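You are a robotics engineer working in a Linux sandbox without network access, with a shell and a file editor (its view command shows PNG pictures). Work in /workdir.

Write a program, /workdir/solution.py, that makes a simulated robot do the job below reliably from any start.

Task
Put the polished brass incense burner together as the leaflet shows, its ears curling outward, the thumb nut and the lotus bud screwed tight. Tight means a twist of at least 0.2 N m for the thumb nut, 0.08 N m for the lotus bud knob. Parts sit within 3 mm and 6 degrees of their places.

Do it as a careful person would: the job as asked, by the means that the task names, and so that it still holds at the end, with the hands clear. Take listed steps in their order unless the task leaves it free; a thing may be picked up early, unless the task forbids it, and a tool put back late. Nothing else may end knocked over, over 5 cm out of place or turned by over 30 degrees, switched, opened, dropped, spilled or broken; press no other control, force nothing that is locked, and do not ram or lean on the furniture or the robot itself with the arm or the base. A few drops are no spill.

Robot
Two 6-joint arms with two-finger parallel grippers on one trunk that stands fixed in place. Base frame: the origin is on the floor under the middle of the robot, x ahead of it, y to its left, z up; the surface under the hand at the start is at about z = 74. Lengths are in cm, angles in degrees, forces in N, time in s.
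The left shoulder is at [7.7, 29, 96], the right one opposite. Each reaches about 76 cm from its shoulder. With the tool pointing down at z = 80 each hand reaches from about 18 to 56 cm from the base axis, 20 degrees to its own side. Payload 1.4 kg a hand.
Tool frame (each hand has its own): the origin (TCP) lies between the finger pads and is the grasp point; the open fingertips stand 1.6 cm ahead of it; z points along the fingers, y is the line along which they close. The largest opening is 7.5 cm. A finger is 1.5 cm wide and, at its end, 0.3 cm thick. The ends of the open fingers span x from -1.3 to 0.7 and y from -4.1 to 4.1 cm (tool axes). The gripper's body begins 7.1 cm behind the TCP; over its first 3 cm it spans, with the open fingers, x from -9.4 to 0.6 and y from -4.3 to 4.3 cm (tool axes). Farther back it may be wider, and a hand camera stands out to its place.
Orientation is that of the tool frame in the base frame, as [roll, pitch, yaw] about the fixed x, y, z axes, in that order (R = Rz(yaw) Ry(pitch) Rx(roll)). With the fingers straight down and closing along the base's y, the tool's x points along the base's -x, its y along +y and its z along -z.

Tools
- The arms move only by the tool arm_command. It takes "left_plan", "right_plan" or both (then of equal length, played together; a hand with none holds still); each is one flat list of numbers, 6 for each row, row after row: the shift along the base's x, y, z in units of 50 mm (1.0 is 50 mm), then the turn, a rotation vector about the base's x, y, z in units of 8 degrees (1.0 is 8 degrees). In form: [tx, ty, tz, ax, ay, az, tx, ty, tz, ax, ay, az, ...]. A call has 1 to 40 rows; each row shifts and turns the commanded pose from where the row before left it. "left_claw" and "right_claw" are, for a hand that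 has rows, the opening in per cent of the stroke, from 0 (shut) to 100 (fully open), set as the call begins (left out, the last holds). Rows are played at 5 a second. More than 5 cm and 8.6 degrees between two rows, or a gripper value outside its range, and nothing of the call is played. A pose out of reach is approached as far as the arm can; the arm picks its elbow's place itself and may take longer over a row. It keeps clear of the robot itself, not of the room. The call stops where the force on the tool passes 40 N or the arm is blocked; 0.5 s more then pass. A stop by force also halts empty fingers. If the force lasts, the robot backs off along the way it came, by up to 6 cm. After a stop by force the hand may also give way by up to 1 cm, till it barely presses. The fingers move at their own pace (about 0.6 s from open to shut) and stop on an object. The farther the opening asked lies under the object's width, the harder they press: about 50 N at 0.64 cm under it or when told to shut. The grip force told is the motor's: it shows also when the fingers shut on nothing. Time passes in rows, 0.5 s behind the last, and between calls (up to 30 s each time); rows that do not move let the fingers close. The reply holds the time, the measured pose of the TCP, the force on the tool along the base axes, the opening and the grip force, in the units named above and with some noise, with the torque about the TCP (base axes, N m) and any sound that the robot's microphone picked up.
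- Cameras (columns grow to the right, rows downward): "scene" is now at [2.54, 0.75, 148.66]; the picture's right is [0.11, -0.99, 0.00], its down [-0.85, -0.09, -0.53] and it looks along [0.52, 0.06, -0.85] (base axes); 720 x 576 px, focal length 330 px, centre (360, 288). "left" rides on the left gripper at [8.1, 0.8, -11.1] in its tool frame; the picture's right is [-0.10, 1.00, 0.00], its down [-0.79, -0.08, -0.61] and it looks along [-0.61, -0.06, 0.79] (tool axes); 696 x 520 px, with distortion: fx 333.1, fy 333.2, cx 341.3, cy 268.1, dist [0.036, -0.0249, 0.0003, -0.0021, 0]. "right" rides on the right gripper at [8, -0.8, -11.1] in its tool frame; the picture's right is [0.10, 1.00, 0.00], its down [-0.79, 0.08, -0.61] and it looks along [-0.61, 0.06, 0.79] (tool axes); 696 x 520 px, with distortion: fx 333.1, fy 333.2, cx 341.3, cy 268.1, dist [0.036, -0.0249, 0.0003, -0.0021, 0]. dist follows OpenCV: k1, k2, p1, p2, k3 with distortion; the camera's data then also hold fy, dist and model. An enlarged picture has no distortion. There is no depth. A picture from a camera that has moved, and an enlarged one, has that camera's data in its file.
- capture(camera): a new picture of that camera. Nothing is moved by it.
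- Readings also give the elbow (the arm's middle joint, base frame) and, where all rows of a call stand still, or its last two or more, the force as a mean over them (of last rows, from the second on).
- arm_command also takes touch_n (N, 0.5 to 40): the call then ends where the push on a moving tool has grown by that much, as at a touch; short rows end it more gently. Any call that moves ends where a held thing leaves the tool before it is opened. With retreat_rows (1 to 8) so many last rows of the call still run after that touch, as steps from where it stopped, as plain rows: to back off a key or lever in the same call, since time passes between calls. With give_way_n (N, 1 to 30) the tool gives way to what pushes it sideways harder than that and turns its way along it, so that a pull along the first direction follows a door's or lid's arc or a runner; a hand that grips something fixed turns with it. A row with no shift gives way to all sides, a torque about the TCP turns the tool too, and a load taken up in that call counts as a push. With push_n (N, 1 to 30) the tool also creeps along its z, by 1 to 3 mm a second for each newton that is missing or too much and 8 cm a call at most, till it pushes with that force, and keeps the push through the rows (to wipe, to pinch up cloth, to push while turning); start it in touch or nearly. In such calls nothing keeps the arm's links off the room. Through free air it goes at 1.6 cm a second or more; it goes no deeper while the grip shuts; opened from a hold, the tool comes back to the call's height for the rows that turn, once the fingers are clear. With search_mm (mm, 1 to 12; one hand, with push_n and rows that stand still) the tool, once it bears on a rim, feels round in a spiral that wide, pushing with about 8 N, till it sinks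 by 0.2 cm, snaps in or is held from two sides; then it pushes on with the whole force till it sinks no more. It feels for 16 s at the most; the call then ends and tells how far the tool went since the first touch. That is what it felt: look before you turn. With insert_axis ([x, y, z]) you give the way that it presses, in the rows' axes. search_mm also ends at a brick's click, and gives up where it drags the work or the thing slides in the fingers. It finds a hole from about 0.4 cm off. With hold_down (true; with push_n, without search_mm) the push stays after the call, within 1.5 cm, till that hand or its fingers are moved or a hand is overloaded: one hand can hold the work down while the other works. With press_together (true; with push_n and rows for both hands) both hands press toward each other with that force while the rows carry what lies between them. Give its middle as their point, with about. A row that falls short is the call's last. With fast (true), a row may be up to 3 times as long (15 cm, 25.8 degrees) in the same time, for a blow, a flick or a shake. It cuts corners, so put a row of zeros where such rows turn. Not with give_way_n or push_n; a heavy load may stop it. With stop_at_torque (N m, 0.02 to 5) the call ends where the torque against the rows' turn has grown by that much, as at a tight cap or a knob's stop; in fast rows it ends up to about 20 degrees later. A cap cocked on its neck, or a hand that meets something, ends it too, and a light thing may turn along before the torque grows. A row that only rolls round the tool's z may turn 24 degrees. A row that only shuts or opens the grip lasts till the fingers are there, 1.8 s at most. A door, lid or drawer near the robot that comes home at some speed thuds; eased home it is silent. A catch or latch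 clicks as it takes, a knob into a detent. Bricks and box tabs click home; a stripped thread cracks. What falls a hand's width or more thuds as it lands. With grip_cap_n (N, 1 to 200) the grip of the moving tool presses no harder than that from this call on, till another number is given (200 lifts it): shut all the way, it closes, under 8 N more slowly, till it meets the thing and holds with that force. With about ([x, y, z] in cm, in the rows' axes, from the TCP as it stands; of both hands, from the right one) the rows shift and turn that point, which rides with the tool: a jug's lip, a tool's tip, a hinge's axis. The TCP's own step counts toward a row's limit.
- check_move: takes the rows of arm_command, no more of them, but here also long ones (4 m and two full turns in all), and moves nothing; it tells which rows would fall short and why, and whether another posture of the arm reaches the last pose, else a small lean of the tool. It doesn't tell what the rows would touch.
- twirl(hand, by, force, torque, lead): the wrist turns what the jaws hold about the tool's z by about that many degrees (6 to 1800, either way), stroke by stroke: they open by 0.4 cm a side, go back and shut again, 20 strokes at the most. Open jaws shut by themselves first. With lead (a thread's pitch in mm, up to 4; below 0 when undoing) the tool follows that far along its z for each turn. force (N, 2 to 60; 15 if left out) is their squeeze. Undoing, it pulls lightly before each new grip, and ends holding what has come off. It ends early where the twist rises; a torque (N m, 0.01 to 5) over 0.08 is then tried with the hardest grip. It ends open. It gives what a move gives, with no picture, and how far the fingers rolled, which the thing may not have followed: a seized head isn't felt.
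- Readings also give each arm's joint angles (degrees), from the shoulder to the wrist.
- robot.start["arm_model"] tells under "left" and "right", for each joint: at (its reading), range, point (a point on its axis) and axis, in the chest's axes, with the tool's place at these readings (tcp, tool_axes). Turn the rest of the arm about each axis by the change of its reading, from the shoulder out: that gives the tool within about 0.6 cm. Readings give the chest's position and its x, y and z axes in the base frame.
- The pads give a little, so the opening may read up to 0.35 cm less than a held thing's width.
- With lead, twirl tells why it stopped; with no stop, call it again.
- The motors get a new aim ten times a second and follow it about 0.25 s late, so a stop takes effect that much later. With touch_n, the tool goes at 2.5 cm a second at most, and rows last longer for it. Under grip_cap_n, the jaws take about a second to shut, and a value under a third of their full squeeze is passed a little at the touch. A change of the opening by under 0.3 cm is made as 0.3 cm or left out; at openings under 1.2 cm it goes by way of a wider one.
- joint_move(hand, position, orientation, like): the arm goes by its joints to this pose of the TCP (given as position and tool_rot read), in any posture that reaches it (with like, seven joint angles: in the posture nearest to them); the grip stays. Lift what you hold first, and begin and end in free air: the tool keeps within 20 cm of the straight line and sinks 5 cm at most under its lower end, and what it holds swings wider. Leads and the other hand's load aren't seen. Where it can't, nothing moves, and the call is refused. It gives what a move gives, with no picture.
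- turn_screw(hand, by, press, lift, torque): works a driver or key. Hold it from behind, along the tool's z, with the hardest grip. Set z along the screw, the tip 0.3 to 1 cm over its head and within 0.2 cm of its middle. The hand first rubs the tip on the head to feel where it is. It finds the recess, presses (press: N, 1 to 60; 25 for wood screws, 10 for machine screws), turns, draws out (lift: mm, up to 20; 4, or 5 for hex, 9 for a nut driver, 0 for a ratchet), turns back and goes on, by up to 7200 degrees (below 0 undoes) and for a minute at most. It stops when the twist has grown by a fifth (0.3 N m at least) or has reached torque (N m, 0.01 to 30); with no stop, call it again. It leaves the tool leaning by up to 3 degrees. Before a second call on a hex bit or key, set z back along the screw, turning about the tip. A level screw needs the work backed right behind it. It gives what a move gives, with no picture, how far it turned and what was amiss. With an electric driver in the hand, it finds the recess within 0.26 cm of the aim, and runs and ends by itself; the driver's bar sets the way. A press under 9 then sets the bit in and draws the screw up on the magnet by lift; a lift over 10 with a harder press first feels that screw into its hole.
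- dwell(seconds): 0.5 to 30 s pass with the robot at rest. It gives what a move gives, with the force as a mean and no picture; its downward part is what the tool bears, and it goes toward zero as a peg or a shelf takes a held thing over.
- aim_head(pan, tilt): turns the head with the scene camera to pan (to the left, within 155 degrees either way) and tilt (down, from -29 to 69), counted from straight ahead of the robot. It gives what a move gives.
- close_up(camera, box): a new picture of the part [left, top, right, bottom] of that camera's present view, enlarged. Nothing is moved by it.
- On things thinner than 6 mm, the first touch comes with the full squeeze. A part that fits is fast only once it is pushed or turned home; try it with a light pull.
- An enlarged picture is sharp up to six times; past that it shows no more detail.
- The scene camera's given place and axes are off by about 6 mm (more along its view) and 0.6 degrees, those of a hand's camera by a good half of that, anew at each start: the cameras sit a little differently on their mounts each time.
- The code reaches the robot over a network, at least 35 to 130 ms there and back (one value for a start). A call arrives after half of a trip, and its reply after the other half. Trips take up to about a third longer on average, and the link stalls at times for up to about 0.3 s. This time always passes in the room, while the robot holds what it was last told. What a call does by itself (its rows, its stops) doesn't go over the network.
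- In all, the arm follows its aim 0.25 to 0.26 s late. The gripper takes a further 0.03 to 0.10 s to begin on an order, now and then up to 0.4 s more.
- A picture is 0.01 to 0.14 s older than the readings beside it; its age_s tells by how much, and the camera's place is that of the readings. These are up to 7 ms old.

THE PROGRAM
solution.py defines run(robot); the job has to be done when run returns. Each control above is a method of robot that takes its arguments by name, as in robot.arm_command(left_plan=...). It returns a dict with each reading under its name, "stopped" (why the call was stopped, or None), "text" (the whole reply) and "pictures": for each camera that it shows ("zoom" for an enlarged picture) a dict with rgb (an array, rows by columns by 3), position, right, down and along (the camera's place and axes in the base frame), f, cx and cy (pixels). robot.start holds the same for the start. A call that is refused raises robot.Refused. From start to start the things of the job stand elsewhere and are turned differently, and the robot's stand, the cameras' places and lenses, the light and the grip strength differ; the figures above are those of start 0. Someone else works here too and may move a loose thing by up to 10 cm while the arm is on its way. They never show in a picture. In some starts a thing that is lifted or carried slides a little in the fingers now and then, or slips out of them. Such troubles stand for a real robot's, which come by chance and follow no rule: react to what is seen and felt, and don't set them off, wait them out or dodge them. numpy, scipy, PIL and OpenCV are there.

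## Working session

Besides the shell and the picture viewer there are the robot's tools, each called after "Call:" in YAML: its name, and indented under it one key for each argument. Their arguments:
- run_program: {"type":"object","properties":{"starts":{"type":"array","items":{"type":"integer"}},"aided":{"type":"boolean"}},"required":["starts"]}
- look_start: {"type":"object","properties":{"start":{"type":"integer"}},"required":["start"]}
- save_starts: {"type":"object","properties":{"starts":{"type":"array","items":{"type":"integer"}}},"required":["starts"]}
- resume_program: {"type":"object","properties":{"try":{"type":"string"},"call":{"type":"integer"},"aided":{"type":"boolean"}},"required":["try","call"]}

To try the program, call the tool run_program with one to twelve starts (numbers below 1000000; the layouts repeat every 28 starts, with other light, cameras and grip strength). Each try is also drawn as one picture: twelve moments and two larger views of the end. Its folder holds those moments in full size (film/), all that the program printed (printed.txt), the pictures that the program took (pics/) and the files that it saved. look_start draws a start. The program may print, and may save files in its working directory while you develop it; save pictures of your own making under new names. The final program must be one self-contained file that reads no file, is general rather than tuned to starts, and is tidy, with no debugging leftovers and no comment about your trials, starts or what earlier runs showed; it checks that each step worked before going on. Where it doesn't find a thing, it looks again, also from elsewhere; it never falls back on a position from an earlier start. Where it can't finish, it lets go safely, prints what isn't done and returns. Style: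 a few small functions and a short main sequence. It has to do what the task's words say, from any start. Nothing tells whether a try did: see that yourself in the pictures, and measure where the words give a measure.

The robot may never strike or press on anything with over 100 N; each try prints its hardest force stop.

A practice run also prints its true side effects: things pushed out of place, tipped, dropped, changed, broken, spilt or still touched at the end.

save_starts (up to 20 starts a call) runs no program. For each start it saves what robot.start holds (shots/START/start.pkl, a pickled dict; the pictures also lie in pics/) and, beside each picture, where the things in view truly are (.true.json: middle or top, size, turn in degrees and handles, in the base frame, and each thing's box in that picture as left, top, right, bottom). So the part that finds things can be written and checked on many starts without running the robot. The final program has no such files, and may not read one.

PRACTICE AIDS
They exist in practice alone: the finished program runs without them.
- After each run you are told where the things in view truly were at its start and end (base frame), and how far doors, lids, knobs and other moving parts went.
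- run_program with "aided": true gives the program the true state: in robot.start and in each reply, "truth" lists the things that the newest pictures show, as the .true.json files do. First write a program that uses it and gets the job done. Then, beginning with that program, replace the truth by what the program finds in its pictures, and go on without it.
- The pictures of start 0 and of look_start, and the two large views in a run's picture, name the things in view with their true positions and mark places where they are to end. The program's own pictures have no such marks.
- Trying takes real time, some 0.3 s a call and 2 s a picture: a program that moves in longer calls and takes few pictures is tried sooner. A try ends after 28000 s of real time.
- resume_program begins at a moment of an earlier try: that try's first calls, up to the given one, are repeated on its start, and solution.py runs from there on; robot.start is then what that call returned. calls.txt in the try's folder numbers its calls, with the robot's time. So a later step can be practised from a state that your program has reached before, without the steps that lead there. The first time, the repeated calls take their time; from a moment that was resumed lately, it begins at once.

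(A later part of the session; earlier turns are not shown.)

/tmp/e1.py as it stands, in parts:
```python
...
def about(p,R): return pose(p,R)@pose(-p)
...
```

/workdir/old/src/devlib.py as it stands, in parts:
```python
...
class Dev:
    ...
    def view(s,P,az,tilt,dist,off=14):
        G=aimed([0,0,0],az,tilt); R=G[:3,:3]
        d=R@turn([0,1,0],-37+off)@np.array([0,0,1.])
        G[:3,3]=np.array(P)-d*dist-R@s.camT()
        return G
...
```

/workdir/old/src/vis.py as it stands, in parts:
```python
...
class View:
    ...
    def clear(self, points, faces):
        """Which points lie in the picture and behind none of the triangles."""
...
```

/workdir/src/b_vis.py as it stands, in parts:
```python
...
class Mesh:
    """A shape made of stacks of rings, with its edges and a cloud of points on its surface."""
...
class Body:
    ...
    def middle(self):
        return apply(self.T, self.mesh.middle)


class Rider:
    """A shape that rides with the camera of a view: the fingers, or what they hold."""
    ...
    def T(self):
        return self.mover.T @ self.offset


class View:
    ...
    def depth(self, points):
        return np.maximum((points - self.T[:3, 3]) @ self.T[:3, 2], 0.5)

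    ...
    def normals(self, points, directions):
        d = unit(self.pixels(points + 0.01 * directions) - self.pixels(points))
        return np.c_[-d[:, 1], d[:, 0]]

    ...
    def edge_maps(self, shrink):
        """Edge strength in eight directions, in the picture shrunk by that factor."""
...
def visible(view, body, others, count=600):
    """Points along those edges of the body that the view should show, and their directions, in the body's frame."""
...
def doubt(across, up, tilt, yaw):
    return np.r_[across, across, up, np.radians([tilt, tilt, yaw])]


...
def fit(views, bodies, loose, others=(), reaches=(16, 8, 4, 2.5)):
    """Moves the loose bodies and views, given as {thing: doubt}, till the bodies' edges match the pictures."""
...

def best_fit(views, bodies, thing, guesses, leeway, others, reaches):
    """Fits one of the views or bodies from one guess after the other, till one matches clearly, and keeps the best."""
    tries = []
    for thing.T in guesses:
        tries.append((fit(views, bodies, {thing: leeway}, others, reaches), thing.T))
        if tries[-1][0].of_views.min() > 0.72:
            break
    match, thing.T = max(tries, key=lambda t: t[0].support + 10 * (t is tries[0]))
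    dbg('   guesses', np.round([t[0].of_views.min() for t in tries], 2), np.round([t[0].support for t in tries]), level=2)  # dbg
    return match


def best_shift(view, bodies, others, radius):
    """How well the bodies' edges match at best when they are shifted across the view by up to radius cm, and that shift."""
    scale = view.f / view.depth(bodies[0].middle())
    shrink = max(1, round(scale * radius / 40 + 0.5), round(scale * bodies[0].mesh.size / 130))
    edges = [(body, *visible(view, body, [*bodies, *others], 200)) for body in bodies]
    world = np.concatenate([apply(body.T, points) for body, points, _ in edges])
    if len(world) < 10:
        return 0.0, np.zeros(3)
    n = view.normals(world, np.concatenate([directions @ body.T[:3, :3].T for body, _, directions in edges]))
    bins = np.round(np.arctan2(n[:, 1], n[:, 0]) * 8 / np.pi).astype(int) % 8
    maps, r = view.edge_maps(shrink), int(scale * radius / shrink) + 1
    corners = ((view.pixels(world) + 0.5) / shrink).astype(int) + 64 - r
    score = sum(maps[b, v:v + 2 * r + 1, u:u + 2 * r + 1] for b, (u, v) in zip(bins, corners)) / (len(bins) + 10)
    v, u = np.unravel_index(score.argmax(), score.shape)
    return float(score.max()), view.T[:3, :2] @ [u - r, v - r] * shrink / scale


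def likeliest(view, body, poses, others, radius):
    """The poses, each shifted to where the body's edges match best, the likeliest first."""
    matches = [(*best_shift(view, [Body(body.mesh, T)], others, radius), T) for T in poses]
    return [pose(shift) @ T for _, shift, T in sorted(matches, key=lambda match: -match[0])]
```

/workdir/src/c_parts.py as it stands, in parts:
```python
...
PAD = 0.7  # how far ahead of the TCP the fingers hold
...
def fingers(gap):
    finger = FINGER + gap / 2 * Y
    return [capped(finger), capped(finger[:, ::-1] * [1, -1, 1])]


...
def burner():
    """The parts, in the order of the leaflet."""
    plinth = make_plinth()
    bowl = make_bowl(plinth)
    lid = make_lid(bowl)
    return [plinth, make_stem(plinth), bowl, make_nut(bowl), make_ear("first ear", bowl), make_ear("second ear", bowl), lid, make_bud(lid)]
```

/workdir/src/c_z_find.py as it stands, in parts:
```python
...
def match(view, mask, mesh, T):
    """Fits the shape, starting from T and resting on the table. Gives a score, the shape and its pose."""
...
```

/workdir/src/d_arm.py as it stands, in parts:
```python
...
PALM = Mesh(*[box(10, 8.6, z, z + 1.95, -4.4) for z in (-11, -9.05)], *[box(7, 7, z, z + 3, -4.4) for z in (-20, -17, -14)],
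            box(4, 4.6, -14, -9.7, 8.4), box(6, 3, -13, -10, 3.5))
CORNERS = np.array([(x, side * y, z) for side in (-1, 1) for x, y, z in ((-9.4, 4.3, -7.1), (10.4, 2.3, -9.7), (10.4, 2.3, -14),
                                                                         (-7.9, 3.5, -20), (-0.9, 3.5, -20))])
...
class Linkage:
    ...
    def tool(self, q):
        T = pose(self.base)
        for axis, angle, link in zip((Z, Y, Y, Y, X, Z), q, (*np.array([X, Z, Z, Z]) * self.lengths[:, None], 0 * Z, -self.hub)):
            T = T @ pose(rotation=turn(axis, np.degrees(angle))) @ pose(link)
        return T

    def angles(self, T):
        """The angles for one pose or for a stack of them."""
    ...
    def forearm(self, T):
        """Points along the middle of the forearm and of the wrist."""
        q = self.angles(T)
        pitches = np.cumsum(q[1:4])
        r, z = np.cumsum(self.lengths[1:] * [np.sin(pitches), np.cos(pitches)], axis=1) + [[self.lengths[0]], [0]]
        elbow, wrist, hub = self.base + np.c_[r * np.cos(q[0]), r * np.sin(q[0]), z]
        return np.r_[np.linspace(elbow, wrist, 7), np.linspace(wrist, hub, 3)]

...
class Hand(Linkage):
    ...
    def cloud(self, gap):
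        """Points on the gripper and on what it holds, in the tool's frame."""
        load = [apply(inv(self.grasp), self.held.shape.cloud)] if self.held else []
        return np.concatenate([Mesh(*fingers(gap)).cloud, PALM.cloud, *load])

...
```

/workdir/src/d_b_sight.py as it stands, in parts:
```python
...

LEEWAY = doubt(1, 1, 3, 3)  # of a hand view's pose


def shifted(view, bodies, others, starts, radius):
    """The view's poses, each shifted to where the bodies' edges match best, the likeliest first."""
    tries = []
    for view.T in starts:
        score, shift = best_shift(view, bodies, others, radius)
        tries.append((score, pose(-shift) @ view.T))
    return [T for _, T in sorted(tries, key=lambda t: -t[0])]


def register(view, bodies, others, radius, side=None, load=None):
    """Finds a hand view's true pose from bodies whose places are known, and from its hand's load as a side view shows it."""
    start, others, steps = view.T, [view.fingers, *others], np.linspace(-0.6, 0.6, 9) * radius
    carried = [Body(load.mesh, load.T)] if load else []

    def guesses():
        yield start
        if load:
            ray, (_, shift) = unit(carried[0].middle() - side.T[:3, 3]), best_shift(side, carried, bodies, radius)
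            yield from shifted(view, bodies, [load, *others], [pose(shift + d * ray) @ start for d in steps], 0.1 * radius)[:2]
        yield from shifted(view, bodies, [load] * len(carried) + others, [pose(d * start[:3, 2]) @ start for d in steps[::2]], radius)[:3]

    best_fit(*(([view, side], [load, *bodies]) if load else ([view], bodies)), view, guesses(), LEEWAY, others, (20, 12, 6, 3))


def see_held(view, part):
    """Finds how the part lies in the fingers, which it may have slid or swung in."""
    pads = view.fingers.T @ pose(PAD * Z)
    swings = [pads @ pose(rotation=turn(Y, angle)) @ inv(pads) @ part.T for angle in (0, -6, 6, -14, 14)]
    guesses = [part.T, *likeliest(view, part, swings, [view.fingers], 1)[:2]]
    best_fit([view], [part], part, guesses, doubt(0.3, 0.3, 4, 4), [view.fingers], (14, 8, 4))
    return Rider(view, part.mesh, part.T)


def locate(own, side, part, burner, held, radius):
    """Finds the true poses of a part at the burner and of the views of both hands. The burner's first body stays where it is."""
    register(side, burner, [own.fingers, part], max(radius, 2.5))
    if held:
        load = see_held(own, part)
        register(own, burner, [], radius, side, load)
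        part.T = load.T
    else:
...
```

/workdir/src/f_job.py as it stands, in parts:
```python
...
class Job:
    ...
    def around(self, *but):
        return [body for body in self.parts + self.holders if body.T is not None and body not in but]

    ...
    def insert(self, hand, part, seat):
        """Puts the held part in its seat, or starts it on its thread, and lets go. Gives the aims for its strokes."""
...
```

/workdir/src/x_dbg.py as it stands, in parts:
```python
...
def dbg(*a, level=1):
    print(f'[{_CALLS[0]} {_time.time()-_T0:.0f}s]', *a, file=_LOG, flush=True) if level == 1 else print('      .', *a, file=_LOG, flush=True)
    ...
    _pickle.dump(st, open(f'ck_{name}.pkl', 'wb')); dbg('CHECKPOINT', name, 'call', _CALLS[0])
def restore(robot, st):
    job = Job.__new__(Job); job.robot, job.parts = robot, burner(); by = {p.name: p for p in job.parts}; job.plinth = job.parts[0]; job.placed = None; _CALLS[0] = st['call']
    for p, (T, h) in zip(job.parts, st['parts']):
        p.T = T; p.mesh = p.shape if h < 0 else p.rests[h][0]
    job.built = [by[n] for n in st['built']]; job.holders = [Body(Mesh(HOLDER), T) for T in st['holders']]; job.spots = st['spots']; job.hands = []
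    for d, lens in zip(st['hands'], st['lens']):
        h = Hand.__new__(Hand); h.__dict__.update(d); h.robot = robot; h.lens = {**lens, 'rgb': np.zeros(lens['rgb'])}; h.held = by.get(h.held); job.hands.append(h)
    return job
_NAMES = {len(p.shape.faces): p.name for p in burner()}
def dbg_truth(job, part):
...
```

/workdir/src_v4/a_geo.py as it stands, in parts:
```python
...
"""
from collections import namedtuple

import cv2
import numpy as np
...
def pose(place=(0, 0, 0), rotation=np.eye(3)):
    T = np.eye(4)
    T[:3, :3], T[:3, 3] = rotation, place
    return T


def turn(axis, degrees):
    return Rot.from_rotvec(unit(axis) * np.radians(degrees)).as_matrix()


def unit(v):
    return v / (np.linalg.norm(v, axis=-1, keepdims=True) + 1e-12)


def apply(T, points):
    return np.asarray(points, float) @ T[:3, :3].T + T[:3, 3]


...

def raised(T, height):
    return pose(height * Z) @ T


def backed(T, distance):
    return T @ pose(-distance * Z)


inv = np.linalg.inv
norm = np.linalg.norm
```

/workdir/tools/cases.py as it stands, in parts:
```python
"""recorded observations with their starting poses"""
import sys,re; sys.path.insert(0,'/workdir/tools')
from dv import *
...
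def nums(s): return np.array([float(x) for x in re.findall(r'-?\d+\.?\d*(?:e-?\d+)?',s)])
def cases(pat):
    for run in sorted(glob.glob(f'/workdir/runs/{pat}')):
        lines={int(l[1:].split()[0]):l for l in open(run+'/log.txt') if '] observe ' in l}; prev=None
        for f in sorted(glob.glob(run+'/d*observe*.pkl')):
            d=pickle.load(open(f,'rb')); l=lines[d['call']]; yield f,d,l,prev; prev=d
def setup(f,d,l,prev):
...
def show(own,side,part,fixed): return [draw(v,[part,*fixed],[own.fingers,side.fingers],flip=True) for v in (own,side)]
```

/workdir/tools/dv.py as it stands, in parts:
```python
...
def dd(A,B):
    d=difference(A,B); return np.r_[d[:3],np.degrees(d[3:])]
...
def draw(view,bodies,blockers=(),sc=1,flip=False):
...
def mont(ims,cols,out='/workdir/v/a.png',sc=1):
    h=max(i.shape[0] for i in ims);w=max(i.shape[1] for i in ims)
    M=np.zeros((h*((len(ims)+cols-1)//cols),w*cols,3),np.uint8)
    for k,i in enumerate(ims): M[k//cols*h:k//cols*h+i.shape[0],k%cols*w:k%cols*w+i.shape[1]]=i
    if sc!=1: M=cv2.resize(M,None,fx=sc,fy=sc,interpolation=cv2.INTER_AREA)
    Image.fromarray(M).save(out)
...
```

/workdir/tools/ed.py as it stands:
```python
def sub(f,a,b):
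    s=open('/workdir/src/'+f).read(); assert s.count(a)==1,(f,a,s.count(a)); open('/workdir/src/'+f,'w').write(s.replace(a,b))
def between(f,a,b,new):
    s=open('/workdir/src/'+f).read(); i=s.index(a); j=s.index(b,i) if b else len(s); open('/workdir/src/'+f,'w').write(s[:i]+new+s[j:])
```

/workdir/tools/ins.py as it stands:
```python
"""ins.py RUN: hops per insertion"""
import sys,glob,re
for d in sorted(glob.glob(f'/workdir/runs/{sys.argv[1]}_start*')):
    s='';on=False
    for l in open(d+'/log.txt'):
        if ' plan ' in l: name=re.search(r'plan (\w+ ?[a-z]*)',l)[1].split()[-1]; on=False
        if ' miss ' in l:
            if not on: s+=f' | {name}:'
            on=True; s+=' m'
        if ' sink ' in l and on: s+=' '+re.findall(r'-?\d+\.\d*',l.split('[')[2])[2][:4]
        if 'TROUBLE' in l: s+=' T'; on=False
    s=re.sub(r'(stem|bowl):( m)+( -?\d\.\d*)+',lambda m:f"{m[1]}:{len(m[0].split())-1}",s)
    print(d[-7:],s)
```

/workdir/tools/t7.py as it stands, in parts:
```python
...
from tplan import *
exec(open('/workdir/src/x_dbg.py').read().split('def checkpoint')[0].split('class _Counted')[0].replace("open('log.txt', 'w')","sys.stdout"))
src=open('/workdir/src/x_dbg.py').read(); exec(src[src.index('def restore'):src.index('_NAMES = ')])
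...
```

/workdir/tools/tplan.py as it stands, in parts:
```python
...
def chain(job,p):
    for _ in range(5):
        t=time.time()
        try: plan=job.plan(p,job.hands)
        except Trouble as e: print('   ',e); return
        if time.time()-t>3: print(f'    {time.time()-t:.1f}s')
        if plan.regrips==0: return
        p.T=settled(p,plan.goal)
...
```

View /workdir/v/a.png

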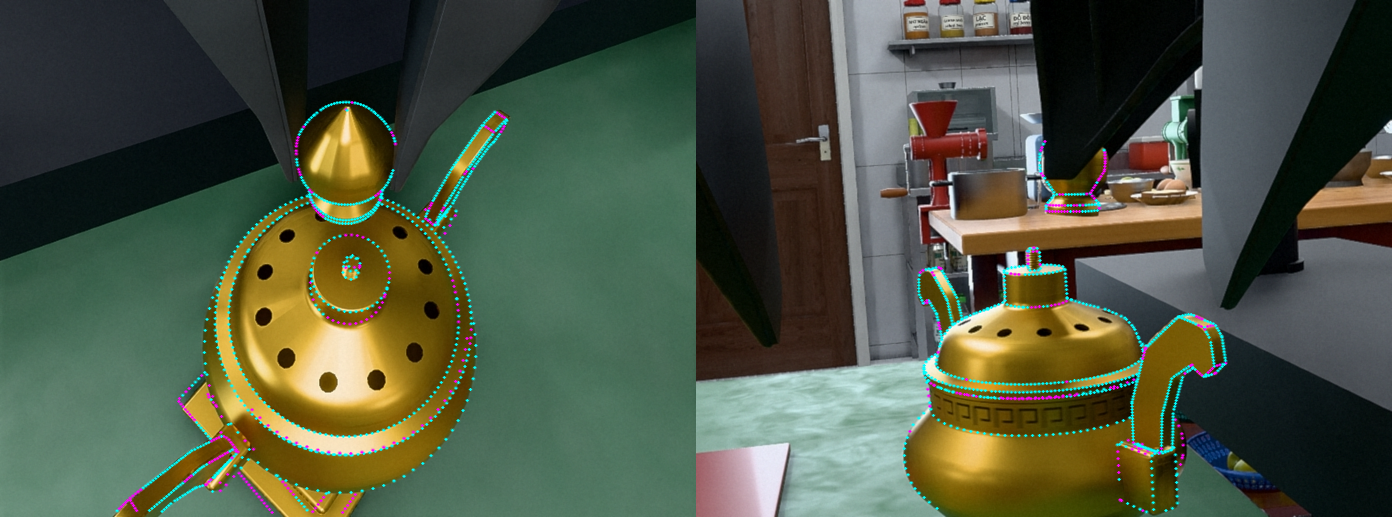

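```bash
cd /workdir; export OMP_NUM_THREADS=1; cp -r src src_v5; cat > /tmp/p.py <<'E'
import sys; sys.path.insert(0,'/workdir/tools')
from ed import *
between('b_vis.py','def best_fit(',None,'''def best_fit(views, bodies, thing, guesses, leeway, others, reaches):
    """Fits one of the views or bodies where it is, then from one guess after the other till one matches clearly. Keeps the best."""
    first, tries = thing.T, []
    for thing.T in chain([first, first], guesses):
        tries.append((fit(views, bodies, {thing: leeway}, others, reaches if tries else reaches[-2:]), thing.T))
        if tries[-1][0].share > 0.7:
            break
    match, thing.T = max(tries, key=lambda t: t[0].support + 10 * (t is tries[0]))
    dbg('   guesses', np.round([t[0].share for t in tries], 2), np.round([t[0].support for t in tries]), level=2)  # dbg
    return match


def outline(view, bodies, others):
    """Points along the bodies' edges that the view should show, and their directions."""
    edges = [(body.T, *visible(view, body, [*bodies, *others], 200)) for body in bodies]
    return np.concatenate([np.stack([apply(T, points), directions @ T[:3, :3].T]) for T, points, directions in edges], axis=1)


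def best_shift(view, body, edges, radius):
    """How well edges near the body match at best when they are shifted across the view by up to radius cm, and that shift."""
    scale = view.f / view.depth(body.middle())
    shrink = max(1, round(scale * radius / 40 + 0.5), round(scale * body.mesh.size / 130))
    if edges.shape[1] < 10:
        return 0.0, np.zeros(3)
    n, pixels = view.normals(*edges), np.clip(view.pixels(edges[0]), 0, view.size - shrink - 1)
    bins = np.round(np.arctan2(n[:, 1], n[:, 0]) * 8 / np.pi).astype(int) % 8
    maps, r = view.edge_maps(shrink), int(scale * radius / shrink) + 1
    corners = ((pixels + 0.5) / shrink).astype(int) + 64 - r
    score = sum(maps[b, v:v + 2 * r + 1, u:u + 2 * r + 1] for b, (u, v) in zip(bins, corners)) / (len(bins) + 10)
    v, u = np.unravel_index(score.argmax(), score.shape)
    return float(score.max()), view.T[:3, :2] @ [u - r, v - r] * shrink / scale


def likeliest(view, body, poses, others, radius):
    """The poses, each shifted to where the body's edges match best, the likeliest first."""
    bodies = [Body(body.mesh, T) for T in poses]
    matches = [(*best_shift(view, body, outline(view, [body], others), radius), body.T) for body in bodies]
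    return [pose(shift) @ T for _, shift, T in sorted(matches, key=lambda match: -match[0])]
''')
sub('a_geo.py','from collections import namedtuple\n','from collections import namedtuple\nfrom itertools import chain\n')
sub('a_geo.py','def raised(T, height):','''def about(point, rotation):
    return pose(point, rotation) @ pose(-point)


def raised(T, height):''')
between('d_b_sight.py','def shifted(',None,'''def shifted(view, bodies, others, starts, radius):
    """The view's poses, each shifted to where the bodies' edges match best, the likeliest first."""
    view.T, tries = starts[len(starts) // 2], []
    edges = outline(view, bodies, others)
    for view.T in starts:
        score, shift = best_shift(view, bodies[0], edges, radius)
        tries.append((score, pose(-shift) @ view.T))
    return [T for _, T in sorted(tries, key=lambda t: -t[0])]


def register(view, bodies, others, radius, side=None, load=None):
    """Finds a hand view's true pose from bodies whose places are known, and from its hand's load as a side view shows it."""
    start, others, steps = view.T, [view.fingers, *others], np.linspace(-1, 1, 7) * radius
    carried = [Body(load.mesh, load.T)] if load else []

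    def guesses():
        starts = [about(bodies[0].middle(), turn(Z, 2.5 * yaw)) @ pose(0.65 * d * start[:3, 2]) @ start for yaw in steps for d in steps]
        yield from shifted(view, bodies, [load] * len(carried) + others, starts, radius)[:4]
        if load:
            ray = unit(carried[0].middle() - side.T[:3, 3])
            _, shift = best_shift(side, carried[0], outline(side, carried, bodies), radius)
            yield from shifted(view, bodies, [load, *others], [pose(shift + 0.6 * d * ray) @ start for d in steps], 0.1 * radius)[:2]

    best_fit(*(([view, side], [load, *bodies]) if load else ([view], bodies)), view, guesses(), LEEWAY, others, (20, 12, 6, 3))


def see_held(view, part):
    """Finds how the part lies in the fingers, which it may have slid or swung in."""
    pads, start = view.fingers.T @ pose(PAD * Z), part.T

    def guesses():
        swings = [pads @ pose(rotation=turn(Y, angle)) @ inv(pads) @ start for angle in (0, -7, 7, -15, 15)]
        yield from likeliest(view, part, [raised(T, -drop) for T in swings for drop in (0, 0.7, 1.4)], [view.fingers], 1)[:3]

    best_fit([view], [part], part, guesses(), doubt(0.3, 0.3, 4, 4), [view.fingers], (14, 8, 4))
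    return Rider(view, part.mesh, part.T)


def locate(own, side, part, burner, held, radius):
    """Finds the true poses of a part at the burner and of the views of both hands. The burner's first body stays where it is."""
    register(side, burner, [own.fingers, part], max(radius, 2.5))
    if held:
        load = see_held(own, part)
        register(own, burner, [], radius, side, load)
        part.T = load.T
    else:
        register(own, [*burner, part], [], radius)
    loose = {own: LEEWAY, side: LEEWAY, part: doubt(0.3, 0.3, 3, 3), **{body: doubt(0.1, 0.1, 0.5, 2) for body in burner[1:]}}
    return fit([own, side], [part, *burner], loose, [own.fingers, side.fingers], FINAL)
''')
sub('d_b_sight.py',"LEEWAY = doubt","FINAL = (14, 8, 4, 2.5)\nLEEWAY = doubt")
E
python3 /tmp/p.py; cat > tools/tloc.py <<'E'
"""tloc.py PAT STEP OFFSET NAMEFILTER [python statements]"""
import sys; sys.path.insert(0,'/workdir/tools')
from cases import *
import dv
LOG=[]; builtins.dbg=lambda *a,level=1: LOG.append(a[1])
if len(sys.argv)>5: exec(sys.argv[5],dv.__dict__)
cs=[c for p in sys.argv[1].split(',') for c in cases(p) if re.search(sys.argv[4],c[0])][int(sys.argv[3])::int(sys.argv[2])]
for c in cs:
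    own,side,part,fixed,held,steady,rec=setup(*c); old=nums(c[2].split('observe')[1].split('jump')[0])
    jump=nums(c[2].split('jump')[1].split('slid')[0]); radius=1.3 if steady else 4
    LOG.clear(); t=time.time(); m=locate(own,side,part,fixed,held,radius); d=dd(rec['part'],part.T)
    print(c[0][14:-4].replace('_observe','').replace('start',''),c[1]['call'],int(steady),f'{time.time()-t:.0f}s','old',old[:3],'new',np.r_[m.of_views,m.of_bodies[0]],round(m.support),'d',d[:3],round(norm(d[3:5]),1),[len(a) for a in LOG],flush=True)
E
(python3 tools/tloc.py '028_start[56]' 2 0 'lotus' > /tmp/a1 &  python3 tools/tloc.py '028_start[56]' 2 0 'lotus' 'FINAL=(7,4,2.5)' > /tmp/a2; wait); paste -d'\n' /tmp/a1 <(sed -E 's/.*new/                                                         new/' /tmp/a2)
```

```text
028_5/d063_lotus_bud 416 0 3s old [0.84 0.71 0.57] new [0.87 0.75 0.73] 834 d [ 0.08 -0.05  0.16] 1.4 [1, 1, 4]
                                                         new [0.85 0.75 0.73] 824 d [ 0.08 -0.04  0.16] 1.4 [1, 1, 4]
028_5/d065_lotus_bud 422 1 2s old [0.79 0.72 0.73] new [0.81 0.75 0.75] 834 d [-0.01 -0.03  0.  ] 0.5 [1, 1, 2]
                                                         new [0.81 0.75 0.75] 830 d [-0.01 -0.03  0.  ] 0.5 [1, 1, 2]
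028_5/d067_lotus_bud 428 1 3s old [0.79 0.58 0.51] new [0.8  0.66 0.64] 626 d [-0.02  0.   -0.23] 2.8 [6, 5, 1]
                                                         new [0.81 0.66 0.64] 633 d [-0.02 -0.01 -0.23] 3.0 [6, 5, 1]
028_5/d069_lotus_bud 434 1 3s old [0.81 0.64 0.65] new [0.82 0.66 0.66] 618 d [ 0.01 -0.01  0.01] 0.1 [6, 5, 1]
                                                         new [0.81 0.66 0.65] 610 d [ 0.01 -0.01  0.01] 0.1 [6, 5, 1]
028_5/d071_lotus_bud 445 1 2s old [0.85 0.75 0.78] new [0.85 0.76 0.78] 788 d [-0.01 -0.   -0.01] 0.1 [2, 5, 1]
                                                         new [0.85 0.76 0.78] 793 d [-0.01 -0.01 -0.01] 0.1 [2, 5, 1]
028_5/d073_lotus_bud 451 1 2s old [0.82 0.76 0.82] new [0.82 0.77 0.81] 858 d [ 0.   -0.01 -0.  ] 0.0 [1, 1, 2]
                                                         new [0.82 0.77 0.8 ] 857 d [ 0.   -0.01 -0.  ] 0.0 [1, 1, 2]
028_5/d075_lotus_bud 457 1 3s old [0.8  0.6  0.63] new [0.81 0.65 0.66] 584 d [-0.   -0.01  0.02] 0.1 [6, 5, 1]
                                                         new [0.81 0.65 0.66] 586 d [ 0.   -0.01  0.02] 0.1 [6, 5, 1]
028_5/d077_lotus_bud 476 1 6s old [0.66 0.6  0.69] new [0.64 0.64 0.74] 500 d [0.07 0.02 0.2 ] 0.9 [6, 1, 8]
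                                                         new [0.66 0.64 0.75] 511 d [0.06 0.02 0.16] 1.1 [6, 1, 8]
028_5/d079_lotus_bud 484 1 7s old [0.59 0.58 0.77] new [0.59 0.61 0.73] 400 d [ 0.14 -0.09  0.65] 0.7 [6, 1, 8]
                                                         new [0.6  0.62 0.76] 421 d [ 0.14 -0.1   0.64] 0.5 [6, 1, 8]
028_6/d057_lotus_bud 378 0 5s old [0.48 0.73 0.59] new [0.54 0.73 0.57] 476 d [-0.23 -0.37  0.42] 1.5 [1, 1, 8]
                                                         new [0.55 0.71 0.57] 474 d [-0.2  -0.4   0.41] 2.8 [1, 1, 8]
028_6/d059_lotus_bud 386 1 4s old [0.43 0.72 0.55] new [0.75 0.71 0.73] 668 d [-0.81  0.2  -0.09] 3.2 [1, 1, 8]
                                                         new [0.7  0.73 0.74] 641 d [-0.77  0.25 -0.08] 3.0 [1, 1, 8]
028_6/d065_lotus_bud 418 0 3s old [0.67 0.75 0.69] new [0.84 0.75 0.67] 846 d [-0.02 -0.05 -0.01] 0.3 [1, 2, 3]
                                                         new [0.8  0.74 0.67] 784 d [-0.02 -0.04 -0.02] 0.3 [1, 2, 3]
028_6/d067_lotus_bud 424 1 1s old [0.8  0.74 0.77] new [0.81 0.77 0.78] 848 d [-0.   -0.02 -0.  ] 0.1 [1, 1, 1]
                                                         new [0.81 0.76 0.77] 843 d [-0.   -0.02 -0.  ] 0.1 [1, 1, 1]
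028_6/d069_lotus_bud 430 1 6s old [0.75 0.6  0.49] new [0.78 0.61 0.5 ] 537 d [-0.21  0.09 -0.74] 11.6 [6, 5, 8]
                                                         new [0.79 0.62 0.51] 554 d [-0.2   0.09 -0.73] 11.6 [6, 5, 8]
028_6/d071_lotus_bud 441 1 2s old [0.75 0.7  0.58] new [0.77 0.67 0.45] 545 d [-0.57  0.35  0.08] 19.6 [3, 5, 1]
                                                         new [0.78 0.67 0.46] 550 d [-0.56  0.34  0.13] 19.4 [3, 5, 1]
028_6/d073_lotus_bud 546 1 3s old [0.83 0.68 0.65] new [0.82 0.71 0.67] 724 d [-0.05 -0.05  0.01] 1.6 [4, 2]
                                                         new [0.78 0.7  0.65] 685 d [-0.05 -0.   -0.  ] 1.2 [4, 2]
```

```bash
cd /workdir; export OMP_NUM_THREADS=1; cat > /tmp/p.py <<'E'
import sys; sys.path.insert(0,'/workdir/tools')
from ed import *
sub('b_vis.py',"key=lambda t: t[0].support + 10 * (t is tries[0]))","key=lambda t: t[0].support + 25 * (t is tries[0]))")
sub('d_b_sight.py','''        starts = [about(bodies[0].middle(), turn(Z, 2.5 * yaw)) @ pose(0.65 * d * start[:3, 2]) @ start for yaw in steps for d in steps]
''','''        turns = [about(bodies[0].middle(), turn(Z, 2.5 * a) @ turn(start[:3, 0], 1.2 * b)) for a in steps for b in steps[::3]]
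        starts = [T @ pose(0.65 * d * start[:3, 2]) @ start for T in turns for d in steps]
''')
E
python3 /tmp/p.py; cat > tools/tone.py <<'E'
"""tone.py RUN:CALL.. : shows locate on these"""
import sys; sys.path.insert(0,'/workdir/tools')
from cases import *
builtins.dbg=lambda *a,level=1: print(*a)
ims=[]
for a in sys.argv[1:]:
    run,call=a.split(':'); c=[c for c in cases(run) if c[1]['call']==int(call)][0]
    own,side,part,fixed,held,steady,rec=setup(*c); t=time.time(); m=locate(own,side,part,fixed,held,1.3 if steady else 4)
    print(a,round(time.time()-t),m.of_views,m.of_bodies,dd(rec['part'],part.T),dd(rec['side'],side.T)); ims+=show(own,side,part,fixed)
mont(ims,2,sc=0.85)
E
python3 tools/tone.py 028_start6:378 028_start6:430 028_start6:441
```

```text
   guesses [0.76] [306.]
   guesses [0.77] [65.]
   guesses [0.21 0.25 0.69 0.69 0.53 0.45 0.21 0.2 ] [-197. -148.  295.  295.  128.   51. -173. -176.]
028_start6:378 7 [0.84 0.75] [0.74 0.82 0.95 0.   0.69 0.   0.78 0.83] [-0.86  0.29 -0.8  -0.66 -6.17  4.73] [-0.01 -0.06 -0.09 -0.11 -0.04 -0.03]
   guesses [0.46 0.53 0.57 0.53 0.63 0.61] [ 57. 116. 145. 113. 192. 174.]
   guesses [0.59 0.59 0.59 0.64 0.5 ] [43. 42. 42. 53. 24.]
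   guesses [0.7] [232.]
028_start6:430 4 [0.77 0.66] [0.57 0.73 0.82 0.   0.7  0.   0.74 0.8 ] [-0.1   0.04 -0.32 -1.86 -2.86  0.64] [ 0.35  0.26  0.64  0.88  0.02 -0.47]
   guesses [0.41 0.49 0.71] [  6.  76. 275.]
   guesses [0.47 0.49 0.49 0.47 0.57] [20. 23. 17. 19. 31.]
   guesses [0.72] [211.]
028_start6:441 3 [0.77 0.68] [0.53 0.82 0.84 0.   0.48 0.   0.74 0.83] [ 0.03 -0.01  0.08  0.36  0.4  -0.5 ] [-0.18  0.01 -0.05 -0.09 -0.07  0.25]
```

View /workdir/v/a.png

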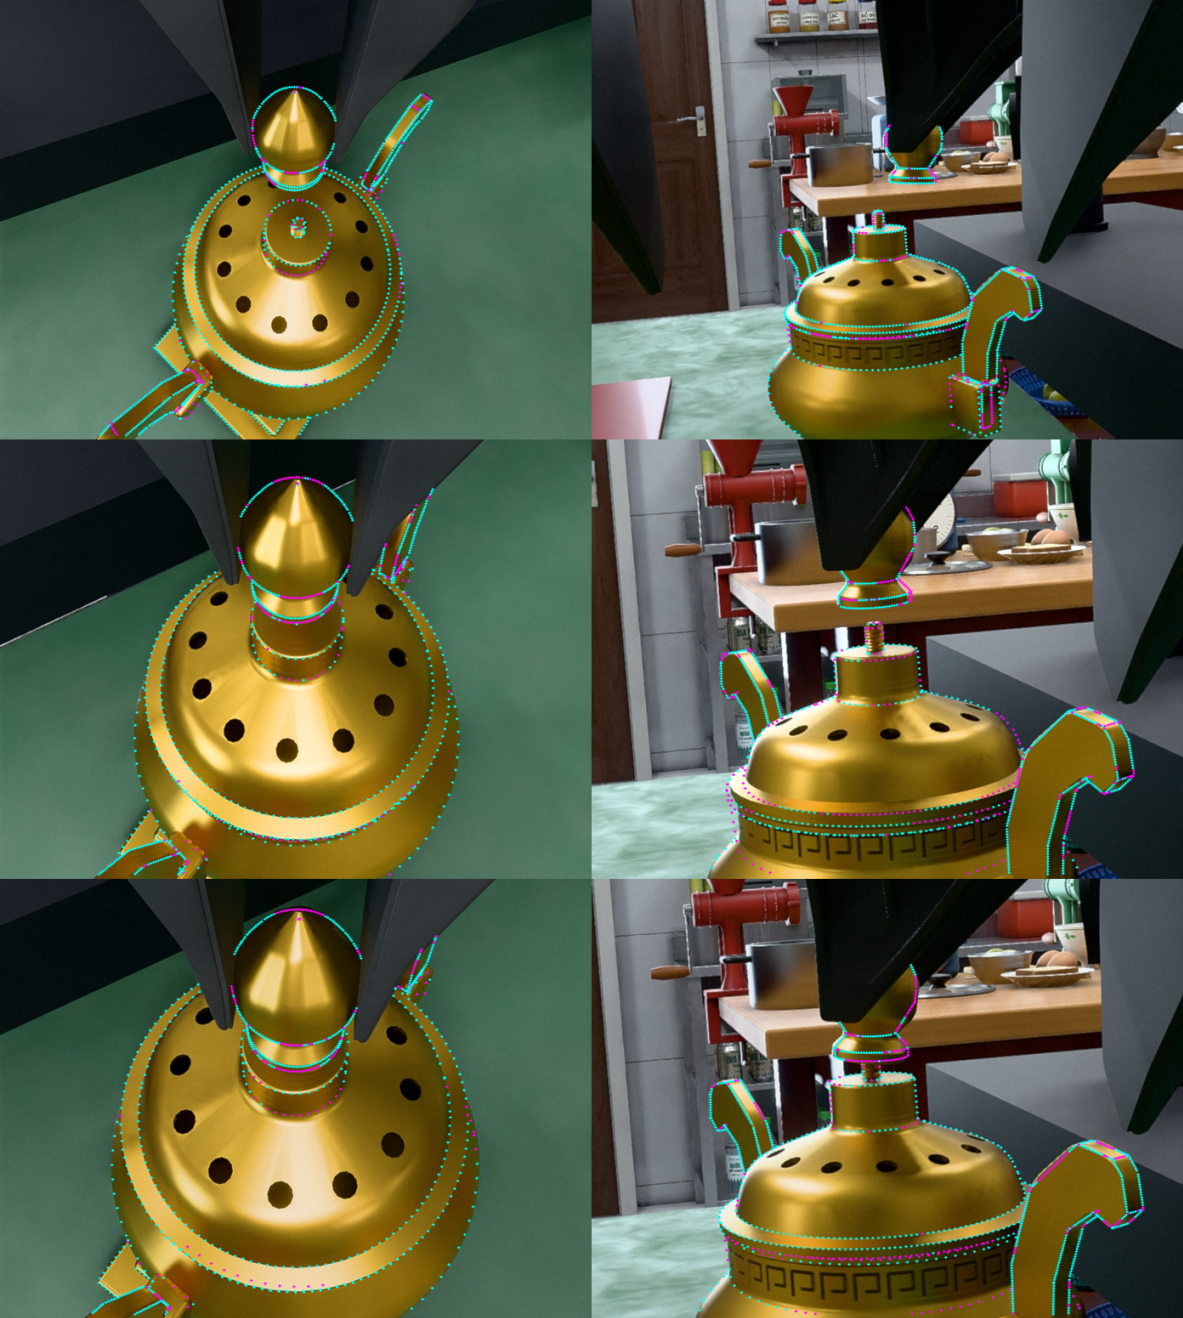

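```bash
cd /workdir; export OMP_NUM_THREADS=1; cat > /tmp/e2.py <<'E'
import sys; sys.path.insert(0,'/workdir/tools')
from cases import *
builtins.dbg=lambda *a,level=1: None
ref=None; ims=[]
for c in cases('028_start6'):
    if not 415<c[1]['call']<445: continue
    own,side,part,fixed,held,steady,rec=setup(*c)
    if ref is None: ref=rec['side']; ref_fixed=rec['fixed']
    side.T=ref
    for b,T in zip(fixed,ref_fixed): b.T=T
    im=draw(side,fixed,[own.fingers],flip=True)
    m=fit([side],fixed,{side:LEEWAY},[own.fingers],(6,3))
    print(c[1]['call'],round(side.f),side.centre,side.size,side.read[:3,3],'rec',dd(ref,rec['side']),'refit',round(m.share,2),dd(ref,side.T),[dd(a,b)[:3].round(2) for a,b in zip(ref_fixed[-2:],rec['fixed'][-2:])])
    if c[1]['call'] in (418,427,430,441): ims.append(im)
mont(ims,2,sc=0.85)
E
python3 /tmp/e2.py
```

```text
418 910 [397.2 277.4] [696 517] [35.04 31.58 96.07] rec [0. 0. 0. 0. 0. 0.] refit 0.75 [-0.05 -0.02 -0.   -0.   -0.04  0.06] [array([0., 0., 0.]), array([0., 0., 0.])]
421 1279 [414.7 294.6] [696 517] [35.07 31.57 96.1 ] rec [-0.14 -0.02 -0.11 -0.22 -0.19  0.19] refit 0.72 [ 0.01 -0.03 -0.09 -0.18 -0.01  0.02] [array([0.03, 0.13, 0.01]), array([-0.01,  0.04,  0.01])]
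424 1279 [414.7 294.6] [696 517] [35.08 31.56 96.12] rec [-0.57 -0.01 -0.15 -0.28 -0.11  0.87] refit 0.7 [ 0.03 -0.03 -0.04 -0.15 -0.09 -0.02] [array([-0.01,  0.13,  0.05]), array([ 0.01, -0.23, -0.03])]
427 1279 [414.7 294.6] [696 517] [35.08 31.56 96.12] rec [-0.25  0.02 -0.06 -0.21 -0.17  0.43] refit 0.7 [ 0.03 -0.03 -0.04 -0.15 -0.09 -0.02] [array([0.03, 0.08, 0.02]), array([ 0.06, -0.17, -0.01])]
430 1415 [426.2 317.6] [696 517] [35.08 31.56 96.13] rec [-1.62 -1.68  0.51  0.97 -0.97  2.05] refit 0.71 [ 0.06 -0.04 -0.02 -0.15 -0.08 -0.05] [array([ 0.06, -0.01,  0.28]), array([ 0.06, -0.14, -0.11])]
433 1349 [422.5 319. ] [696 517] [35.08 31.55 96.14] rec [-1.59 -1.83  0.22  0.57 -0.8   2.04] refit 0.72 [ 0.02 -0.06 -0.07 -0.21 -0.03  0.02] [array([ 0.1 , -0.04,  0.23]), array([ 0.07, -0.14, -0.08])]
441 1488 [432.6 334.2] [696 517] [35.08 31.55 96.15] rec [-0.37  0.05 -0.03 -0.2  -0.18  0.57] refit 0.71 [ 0.08 -0.01  0.03 -0.1  -0.07 -0.09] [array([0.01, 0.14, 0.01]), array([ 0.03, -0.11, -0.01])]
```

View /workdir/v/a.png

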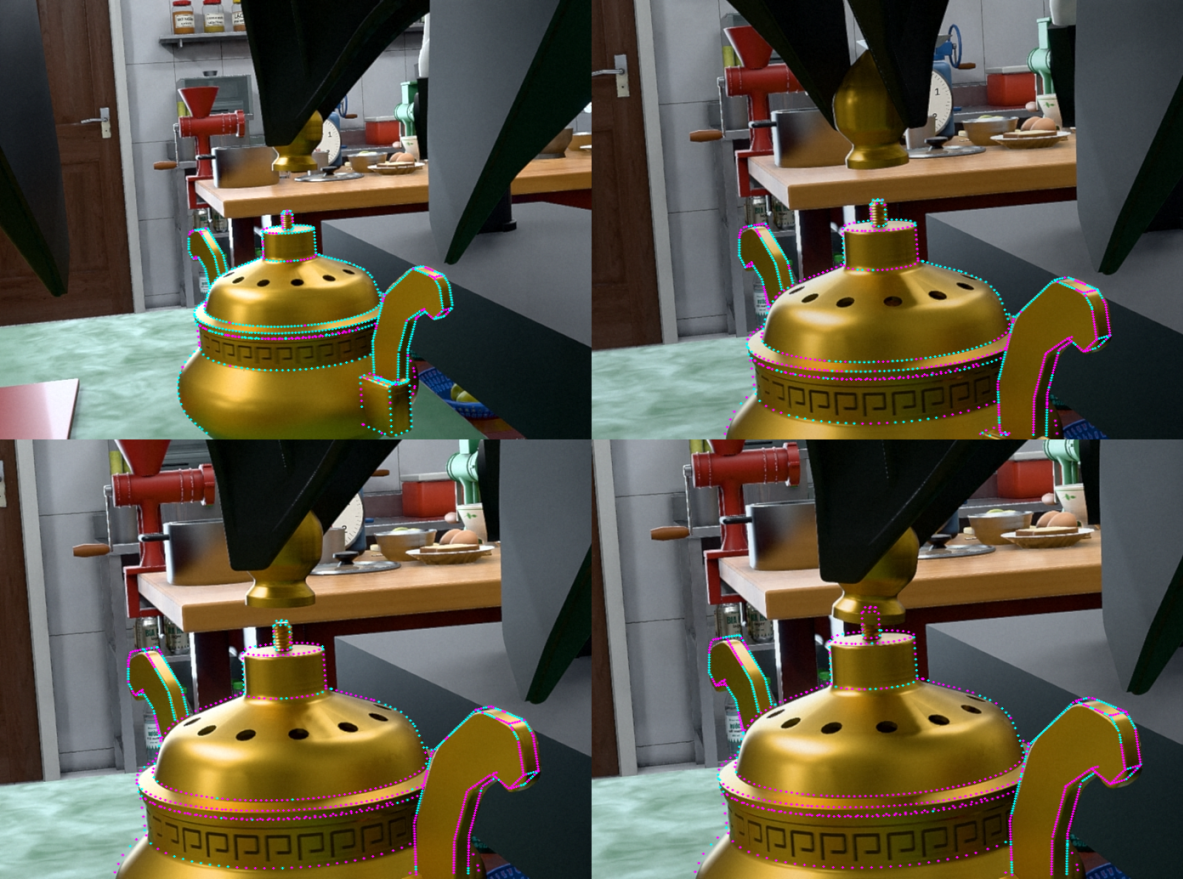

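```bash
cd /workdir; for s in 1 5 6 7 8 9; do echo "== $s"; grep -E '  sink| miss|CHECKPOINT (thumb|bowl)|  rub' runs/028_start$s/log.txt | awk '/CHECKPOINT bowl/{on=1;next} /CHECKPOINT thumb/{on=0} on' | awk '/miss/{print; n=0; m=1; next} /sink/&&m&&n<2{print; n++} /rub/{n=9}' | sed -E 's/^\[[0-9]+ [0-9]+s\] +//' | cut -c1-70; done; python3 tools/ins.py 024 | cut -c1-420; grep -A22 'def feel_in' src_v4/f_job.py
```

```text
== 1
miss [ 0.11 -0.03  0.04] [-0.7  -0.14 -0.39]
sink 0.97 [-0.02  0.03  1.07  0.17 -0.   -0.01] 2.61
sink 0.47 [-0.05  0.07  0.51  0.22  0.08 -0.11] 2.61
== 5
miss [ 0.08 -0.1  -0.  ] [-1.03 -0.01  0.05]
sink 0.94 [ 0.21  0.12  1.38  0.32 -0.59 -0.19] 2.62
miss [-0.02 -0.   -0.01] [-0.67 -0.01  0.36]
sink 0.93 [-0.04  0.03  0.99 -0.05  0.21  0.12] 2.62
sink 0.39 [-0.05  0.05  0.53  0.21 -0.09  0.52] 2.62
== 6
miss [ 0.1  -0.02 -0.03] [ 0.03 -0.35 -1.07]
sink 1.09 [-0.03 -0.    0.98 -0.05  0.03 -0.02] 2.59
sink 0.38 [ 0.    0.01  0.5  -0.1  -0.16  0.38] 2.59
== 7
miss [ 0.09 -0.07 -0.02] [-0.25  0.09 -0.29]
sink 1.01 [ 0.01  0.03  1.04  0.08  0.06 -0.01] 2.62
sink 0.44 [ 0.01  0.02  0.48 -0.04 -0.    0.1 ] 2.62
== 8
miss [ 0.04 -0.07 -0.11] [-0.78 -0.11 -0.75]
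sink 1.04 [ 0.03  0.08  1.11 -0.   -0.04  0.05] 2.61
sink 0.51 [-0.03  0.04  0.5  -0.04  0.18  0.35] 2.61
== 9
miss [ 0.06 -0.01 -0.01] [-0.5  -0.08  0.51]
sink 0.98 [ 0.19  0.13  1.41  0.35 -0.75 -0.08] 2.62
miss [ 0.   -0.02 -0.04] [-0.12  0.29  0.73]
sink 1.01 [-0.02  0.11  1.26  0.33 -0.27  0.06] 2.64
sink 0.66 [ 0.05  0.02  0.64  0.11 -0.26 -0.13] 2.64
_start0  | stem:11 | bowl:5 | nut: m 1.36 1.34 1.33 1.32 1.34 0.59 | ear: m 1.65 1.57 1.8 1.9 1.56 1.79 1.89 1.75 0.83 -0.3 T T T T T T T
start10  | stem:10 | bowl:5 | nut: m 1.36 1.36 1.37 1.35 1.35 0.49 T | ear: m 1.84 1.84 1.83 1.86 1.03 0.01 | ear: m 1.66 1.67 1.22 0.37 0.02 | lid: m -0.0 | bud: m m 1.33 1.37 1.39 1.33 1.26 1.29 1.32 1.38 1.35 1.26 1.18 1.26 1.38 0.89 T T | bud: m 0.95 0.72
_start2  | stem:10 | bowl:6 T | nut: m 1.37 1.4 1.39 0.54 | ear: m 0.93 -0.0 | ear: m 1.73 1.81 1.86 1.85 1.97 1.93 1.88 1.51 0.76 0.11 | lid: m -0.0 | bud: m 1.01 0.85
_start3  | stem:9 | bowl:6 | nut: m 1.38 1.37 1.4 1.37 1.37 0.61 | ear: m 1.61 1.62 1.81 1.89 1.82 1.83 1.07 0.03 | ear: m 1.91 1.84 1.9 1.82 0.96 -0.0 T T T | lid: m 0.06 | bud: m 0.96 0.94 0.97 0.94 0.7
_start5  | stem:9 | bowl:6 T T T T T T T
_start6  T | stem:9 | bowl:17 m m 3.1 1.94 0.91 -0.0 T | nut: m 1.4 0.53 T T T T T T T
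_start7  | stem:11 T T T T T T T
    def feel_in(self, hand, seat):
        """Lets the held part down into its seat, or onto the start of its thread. Where it catches, it is lifted a little
        and tried beside. A thread's mouth is shallow, so the top of the stud is felt for first."""
        part, depth, above = hand.held, 0, hand.held.entry
        if part.twist:
            beside = pose(0.45 * hand.pose()[:3, 1]) @ seat
            hand.reach(raised(beside, above + 0.35) @ hand.grasp, 0.1)
            above = self.sink(hand, beside, part.entry - 0.1)
            depth = THREAD + np.clip(above - part.entry, -0.3, 0.3)
        for step in TRIES:
            hand.reach(raised(nudged(seat, step), above + 0.35) @ hand.grasp, 0.08)
            above = self.sink(hand, nudged(seat, step), depth)
            if above < depth + min(0.3, (part.entry - THREAD * (part.twist > 0)) / 2):
                return True
        return False

    def insert(self, hand, seat):
        part = hand.held
        for _ in range(3):
            self.align(hand, seat)
            if self.feel_in(hand, seat):
                self.observe(hand, part, 0.8)
                dbg('   seated', dd(seat, part.T), dbg_truth(self, part))  # dbg
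```

```bash
cd /workdir; export OMP_NUM_THREADS=1; cat > tools/ck.py <<'E'
import sys; sys.path.insert(0,'/workdir/tools')
from tplan import *
import pickle as _pickle
_CALLS=[0]; src=open('/workdir/src/x_dbg.py').read(); exec(src[src.index('def restore'):src.index('_NAMES = ')])
def ck(name): return restore(None,pickle.load(open(f'/workdir/runs/{name}.pkl','rb')))
E
cat > /tmp/e3.py <<'E'
import sys; sys.path.insert(0,'/workdir/tools')
from ck import *
job=ck('028_start1/ck_lid'); h=job.hands[1]
for q in ([28,29,99,55,-2,-71],[27,45,72,62,-2,-31]):
  T=h.tool(np.radians(q)); print(T[:3,3],T[:3,2])
  for b in job.around():
    t=cKDTree(b.cloud()); print('  ',getattr(b,'name','holder'),[round(t.query(p)[0].min(),1) for p in (apply(T,Mesh(*fingers(2.6)).cloud),apply(T,PALM.cloud),h.forearm(T))],end='')
  print()
job=ck('028_start9/ck_first_ear'); h=job.hands[0]; q=np.radians([-79,-10,140,19,-54,-109]); T=h.tool(q)
for back in (0,2,4,5.5):
    B=backed(T,back); print(back,np.degrees(h.angles(B)).round(),B[:3,3],apply(B,CORNERS)[:,0].min().round(1), h.forearm(B)[-3:].round(1).tolist())
E
python3 /tmp/e3.py; grep -A6 'seated' runs/028_start9/log.txt | tail -8 | cut -c1-160
```

```text
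[ 35.92 -18.15  79.5 ] [-0.06  0.01 -1.  ]
   plinth [np.float64(6.7), np.float64(6.8), np.float64(17.3)]   stem [np.float64(7.0), np.float64(8.0), np.float64(19.1)]   bowl [np.float64(0.6), np.float64(1.2), np.float64(12.0)]   thumb nut [np.float64(5.0), np.float64(4.9), np.float64(15.3)]   first ear [np.float64(0.3), np.float64(0.4), np.float64(6.8)]   second ear [np.float64(12.2), np.float64(11.7), np.float64(20.3)]   lid [np.float64(1.9), np.float64(1.2), np.float64(11.5)]   lotus bud [np.float64(3.9), np.float64(9.5), np.float64(20.1)]   holder [np.float64(18.4), np.float64(18.7), np.float64(28.3)]   holder [np.float64(19.4), np.float64(19.6), np.float64(28.6)]
[ 42.23 -13.44  79.05] [-0.    0.04 -1.  ]
   plinth [np.float64(6.4), np.float64(11.4), np.float64(20.3)]   stem [np.float64(11.2), np.float64(11.6), np.float64(21.5)]   bowl [np.float64(5.5), np.float64(5.3), np.float64(14.8)]   thumb nut [np.float64(10.8), np.float64(10.4), np.float64(18.3)]   first ear [np.float64(5.7), np.float64(3.9), np.float64(12.1)]   second ear [np.float64(17.4), np.float64(17.0), np.float64(23.3)]   lid [np.float64(7.4), np.float64(6.9), np.float64(14.6)]   lotus bud [np.float64(1.0), np.float64(9.1), np.float64(19.6)]   holder [np.float64(11.6), np.float64(12.9), np.float64(23.2)]   holder [np.float64(10.7), np.float64(11.6), np.float64(22.9)]
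0 [ -79.  -10.  140.   19.  -54. -109.] [22.26  4.08 88.93] 4.5 [[9.2, 13.6, 105.8], [9.6, 11.7, 102.6], [9.9, 9.8, 99.5]]
2 [ -84.  -12.  138.   29.  -56. -116.] [20.56  4.36 89.94] 2.8 [[7.9, 13.2, 107.2], [8.1, 11.7, 103.8], [8.2, 10.1, 100.5]]
4 [ -89.  -14.  135.   40.  -58. -124.] [18.86  4.65 90.95] 1.1 [[6.5, 12.7, 108.5], [6.5, 11.6, 105.0], [6.5, 10.4, 101.5]]
5.5 [ -92.  -14.  133.   49.  -59. -131.] [17.58  4.86 91.7 ] -0.2 [[5.3, 12.2, 109.5], [5.3, 11.4, 105.8], [5.2, 10.6, 102.2]]
--
[466 1805s]    seated [ 0.01  0.06 -0.21  0.37  0.04 -4.42] 
[469 1822s] AGAIN the left arm is held up on its way
[469 1822s] TROUBLE the left arm is held up on its way
      . travel left [22.16  4.15 93.82] [ -81.  -16.  135.   34.  -59. -121.] [1.1, 1.1, 1.1, 1.0, 1.0, 1.0]
[473 1830s] TROUBLE the left arm is held up on its way
      . travel left [ 16.  56. 102.] [ 70.  13.  69. 101.   1.   3.] [2.5, 2.5, 2.5, 2.5, 2.5, 2.5]
      . travel right [ 16. -56. 102.] [-71.  13.  67. 102.  -0.   0.] [2.5, 2.5, 2.5, 2.5, 2.5, 2.5]
```

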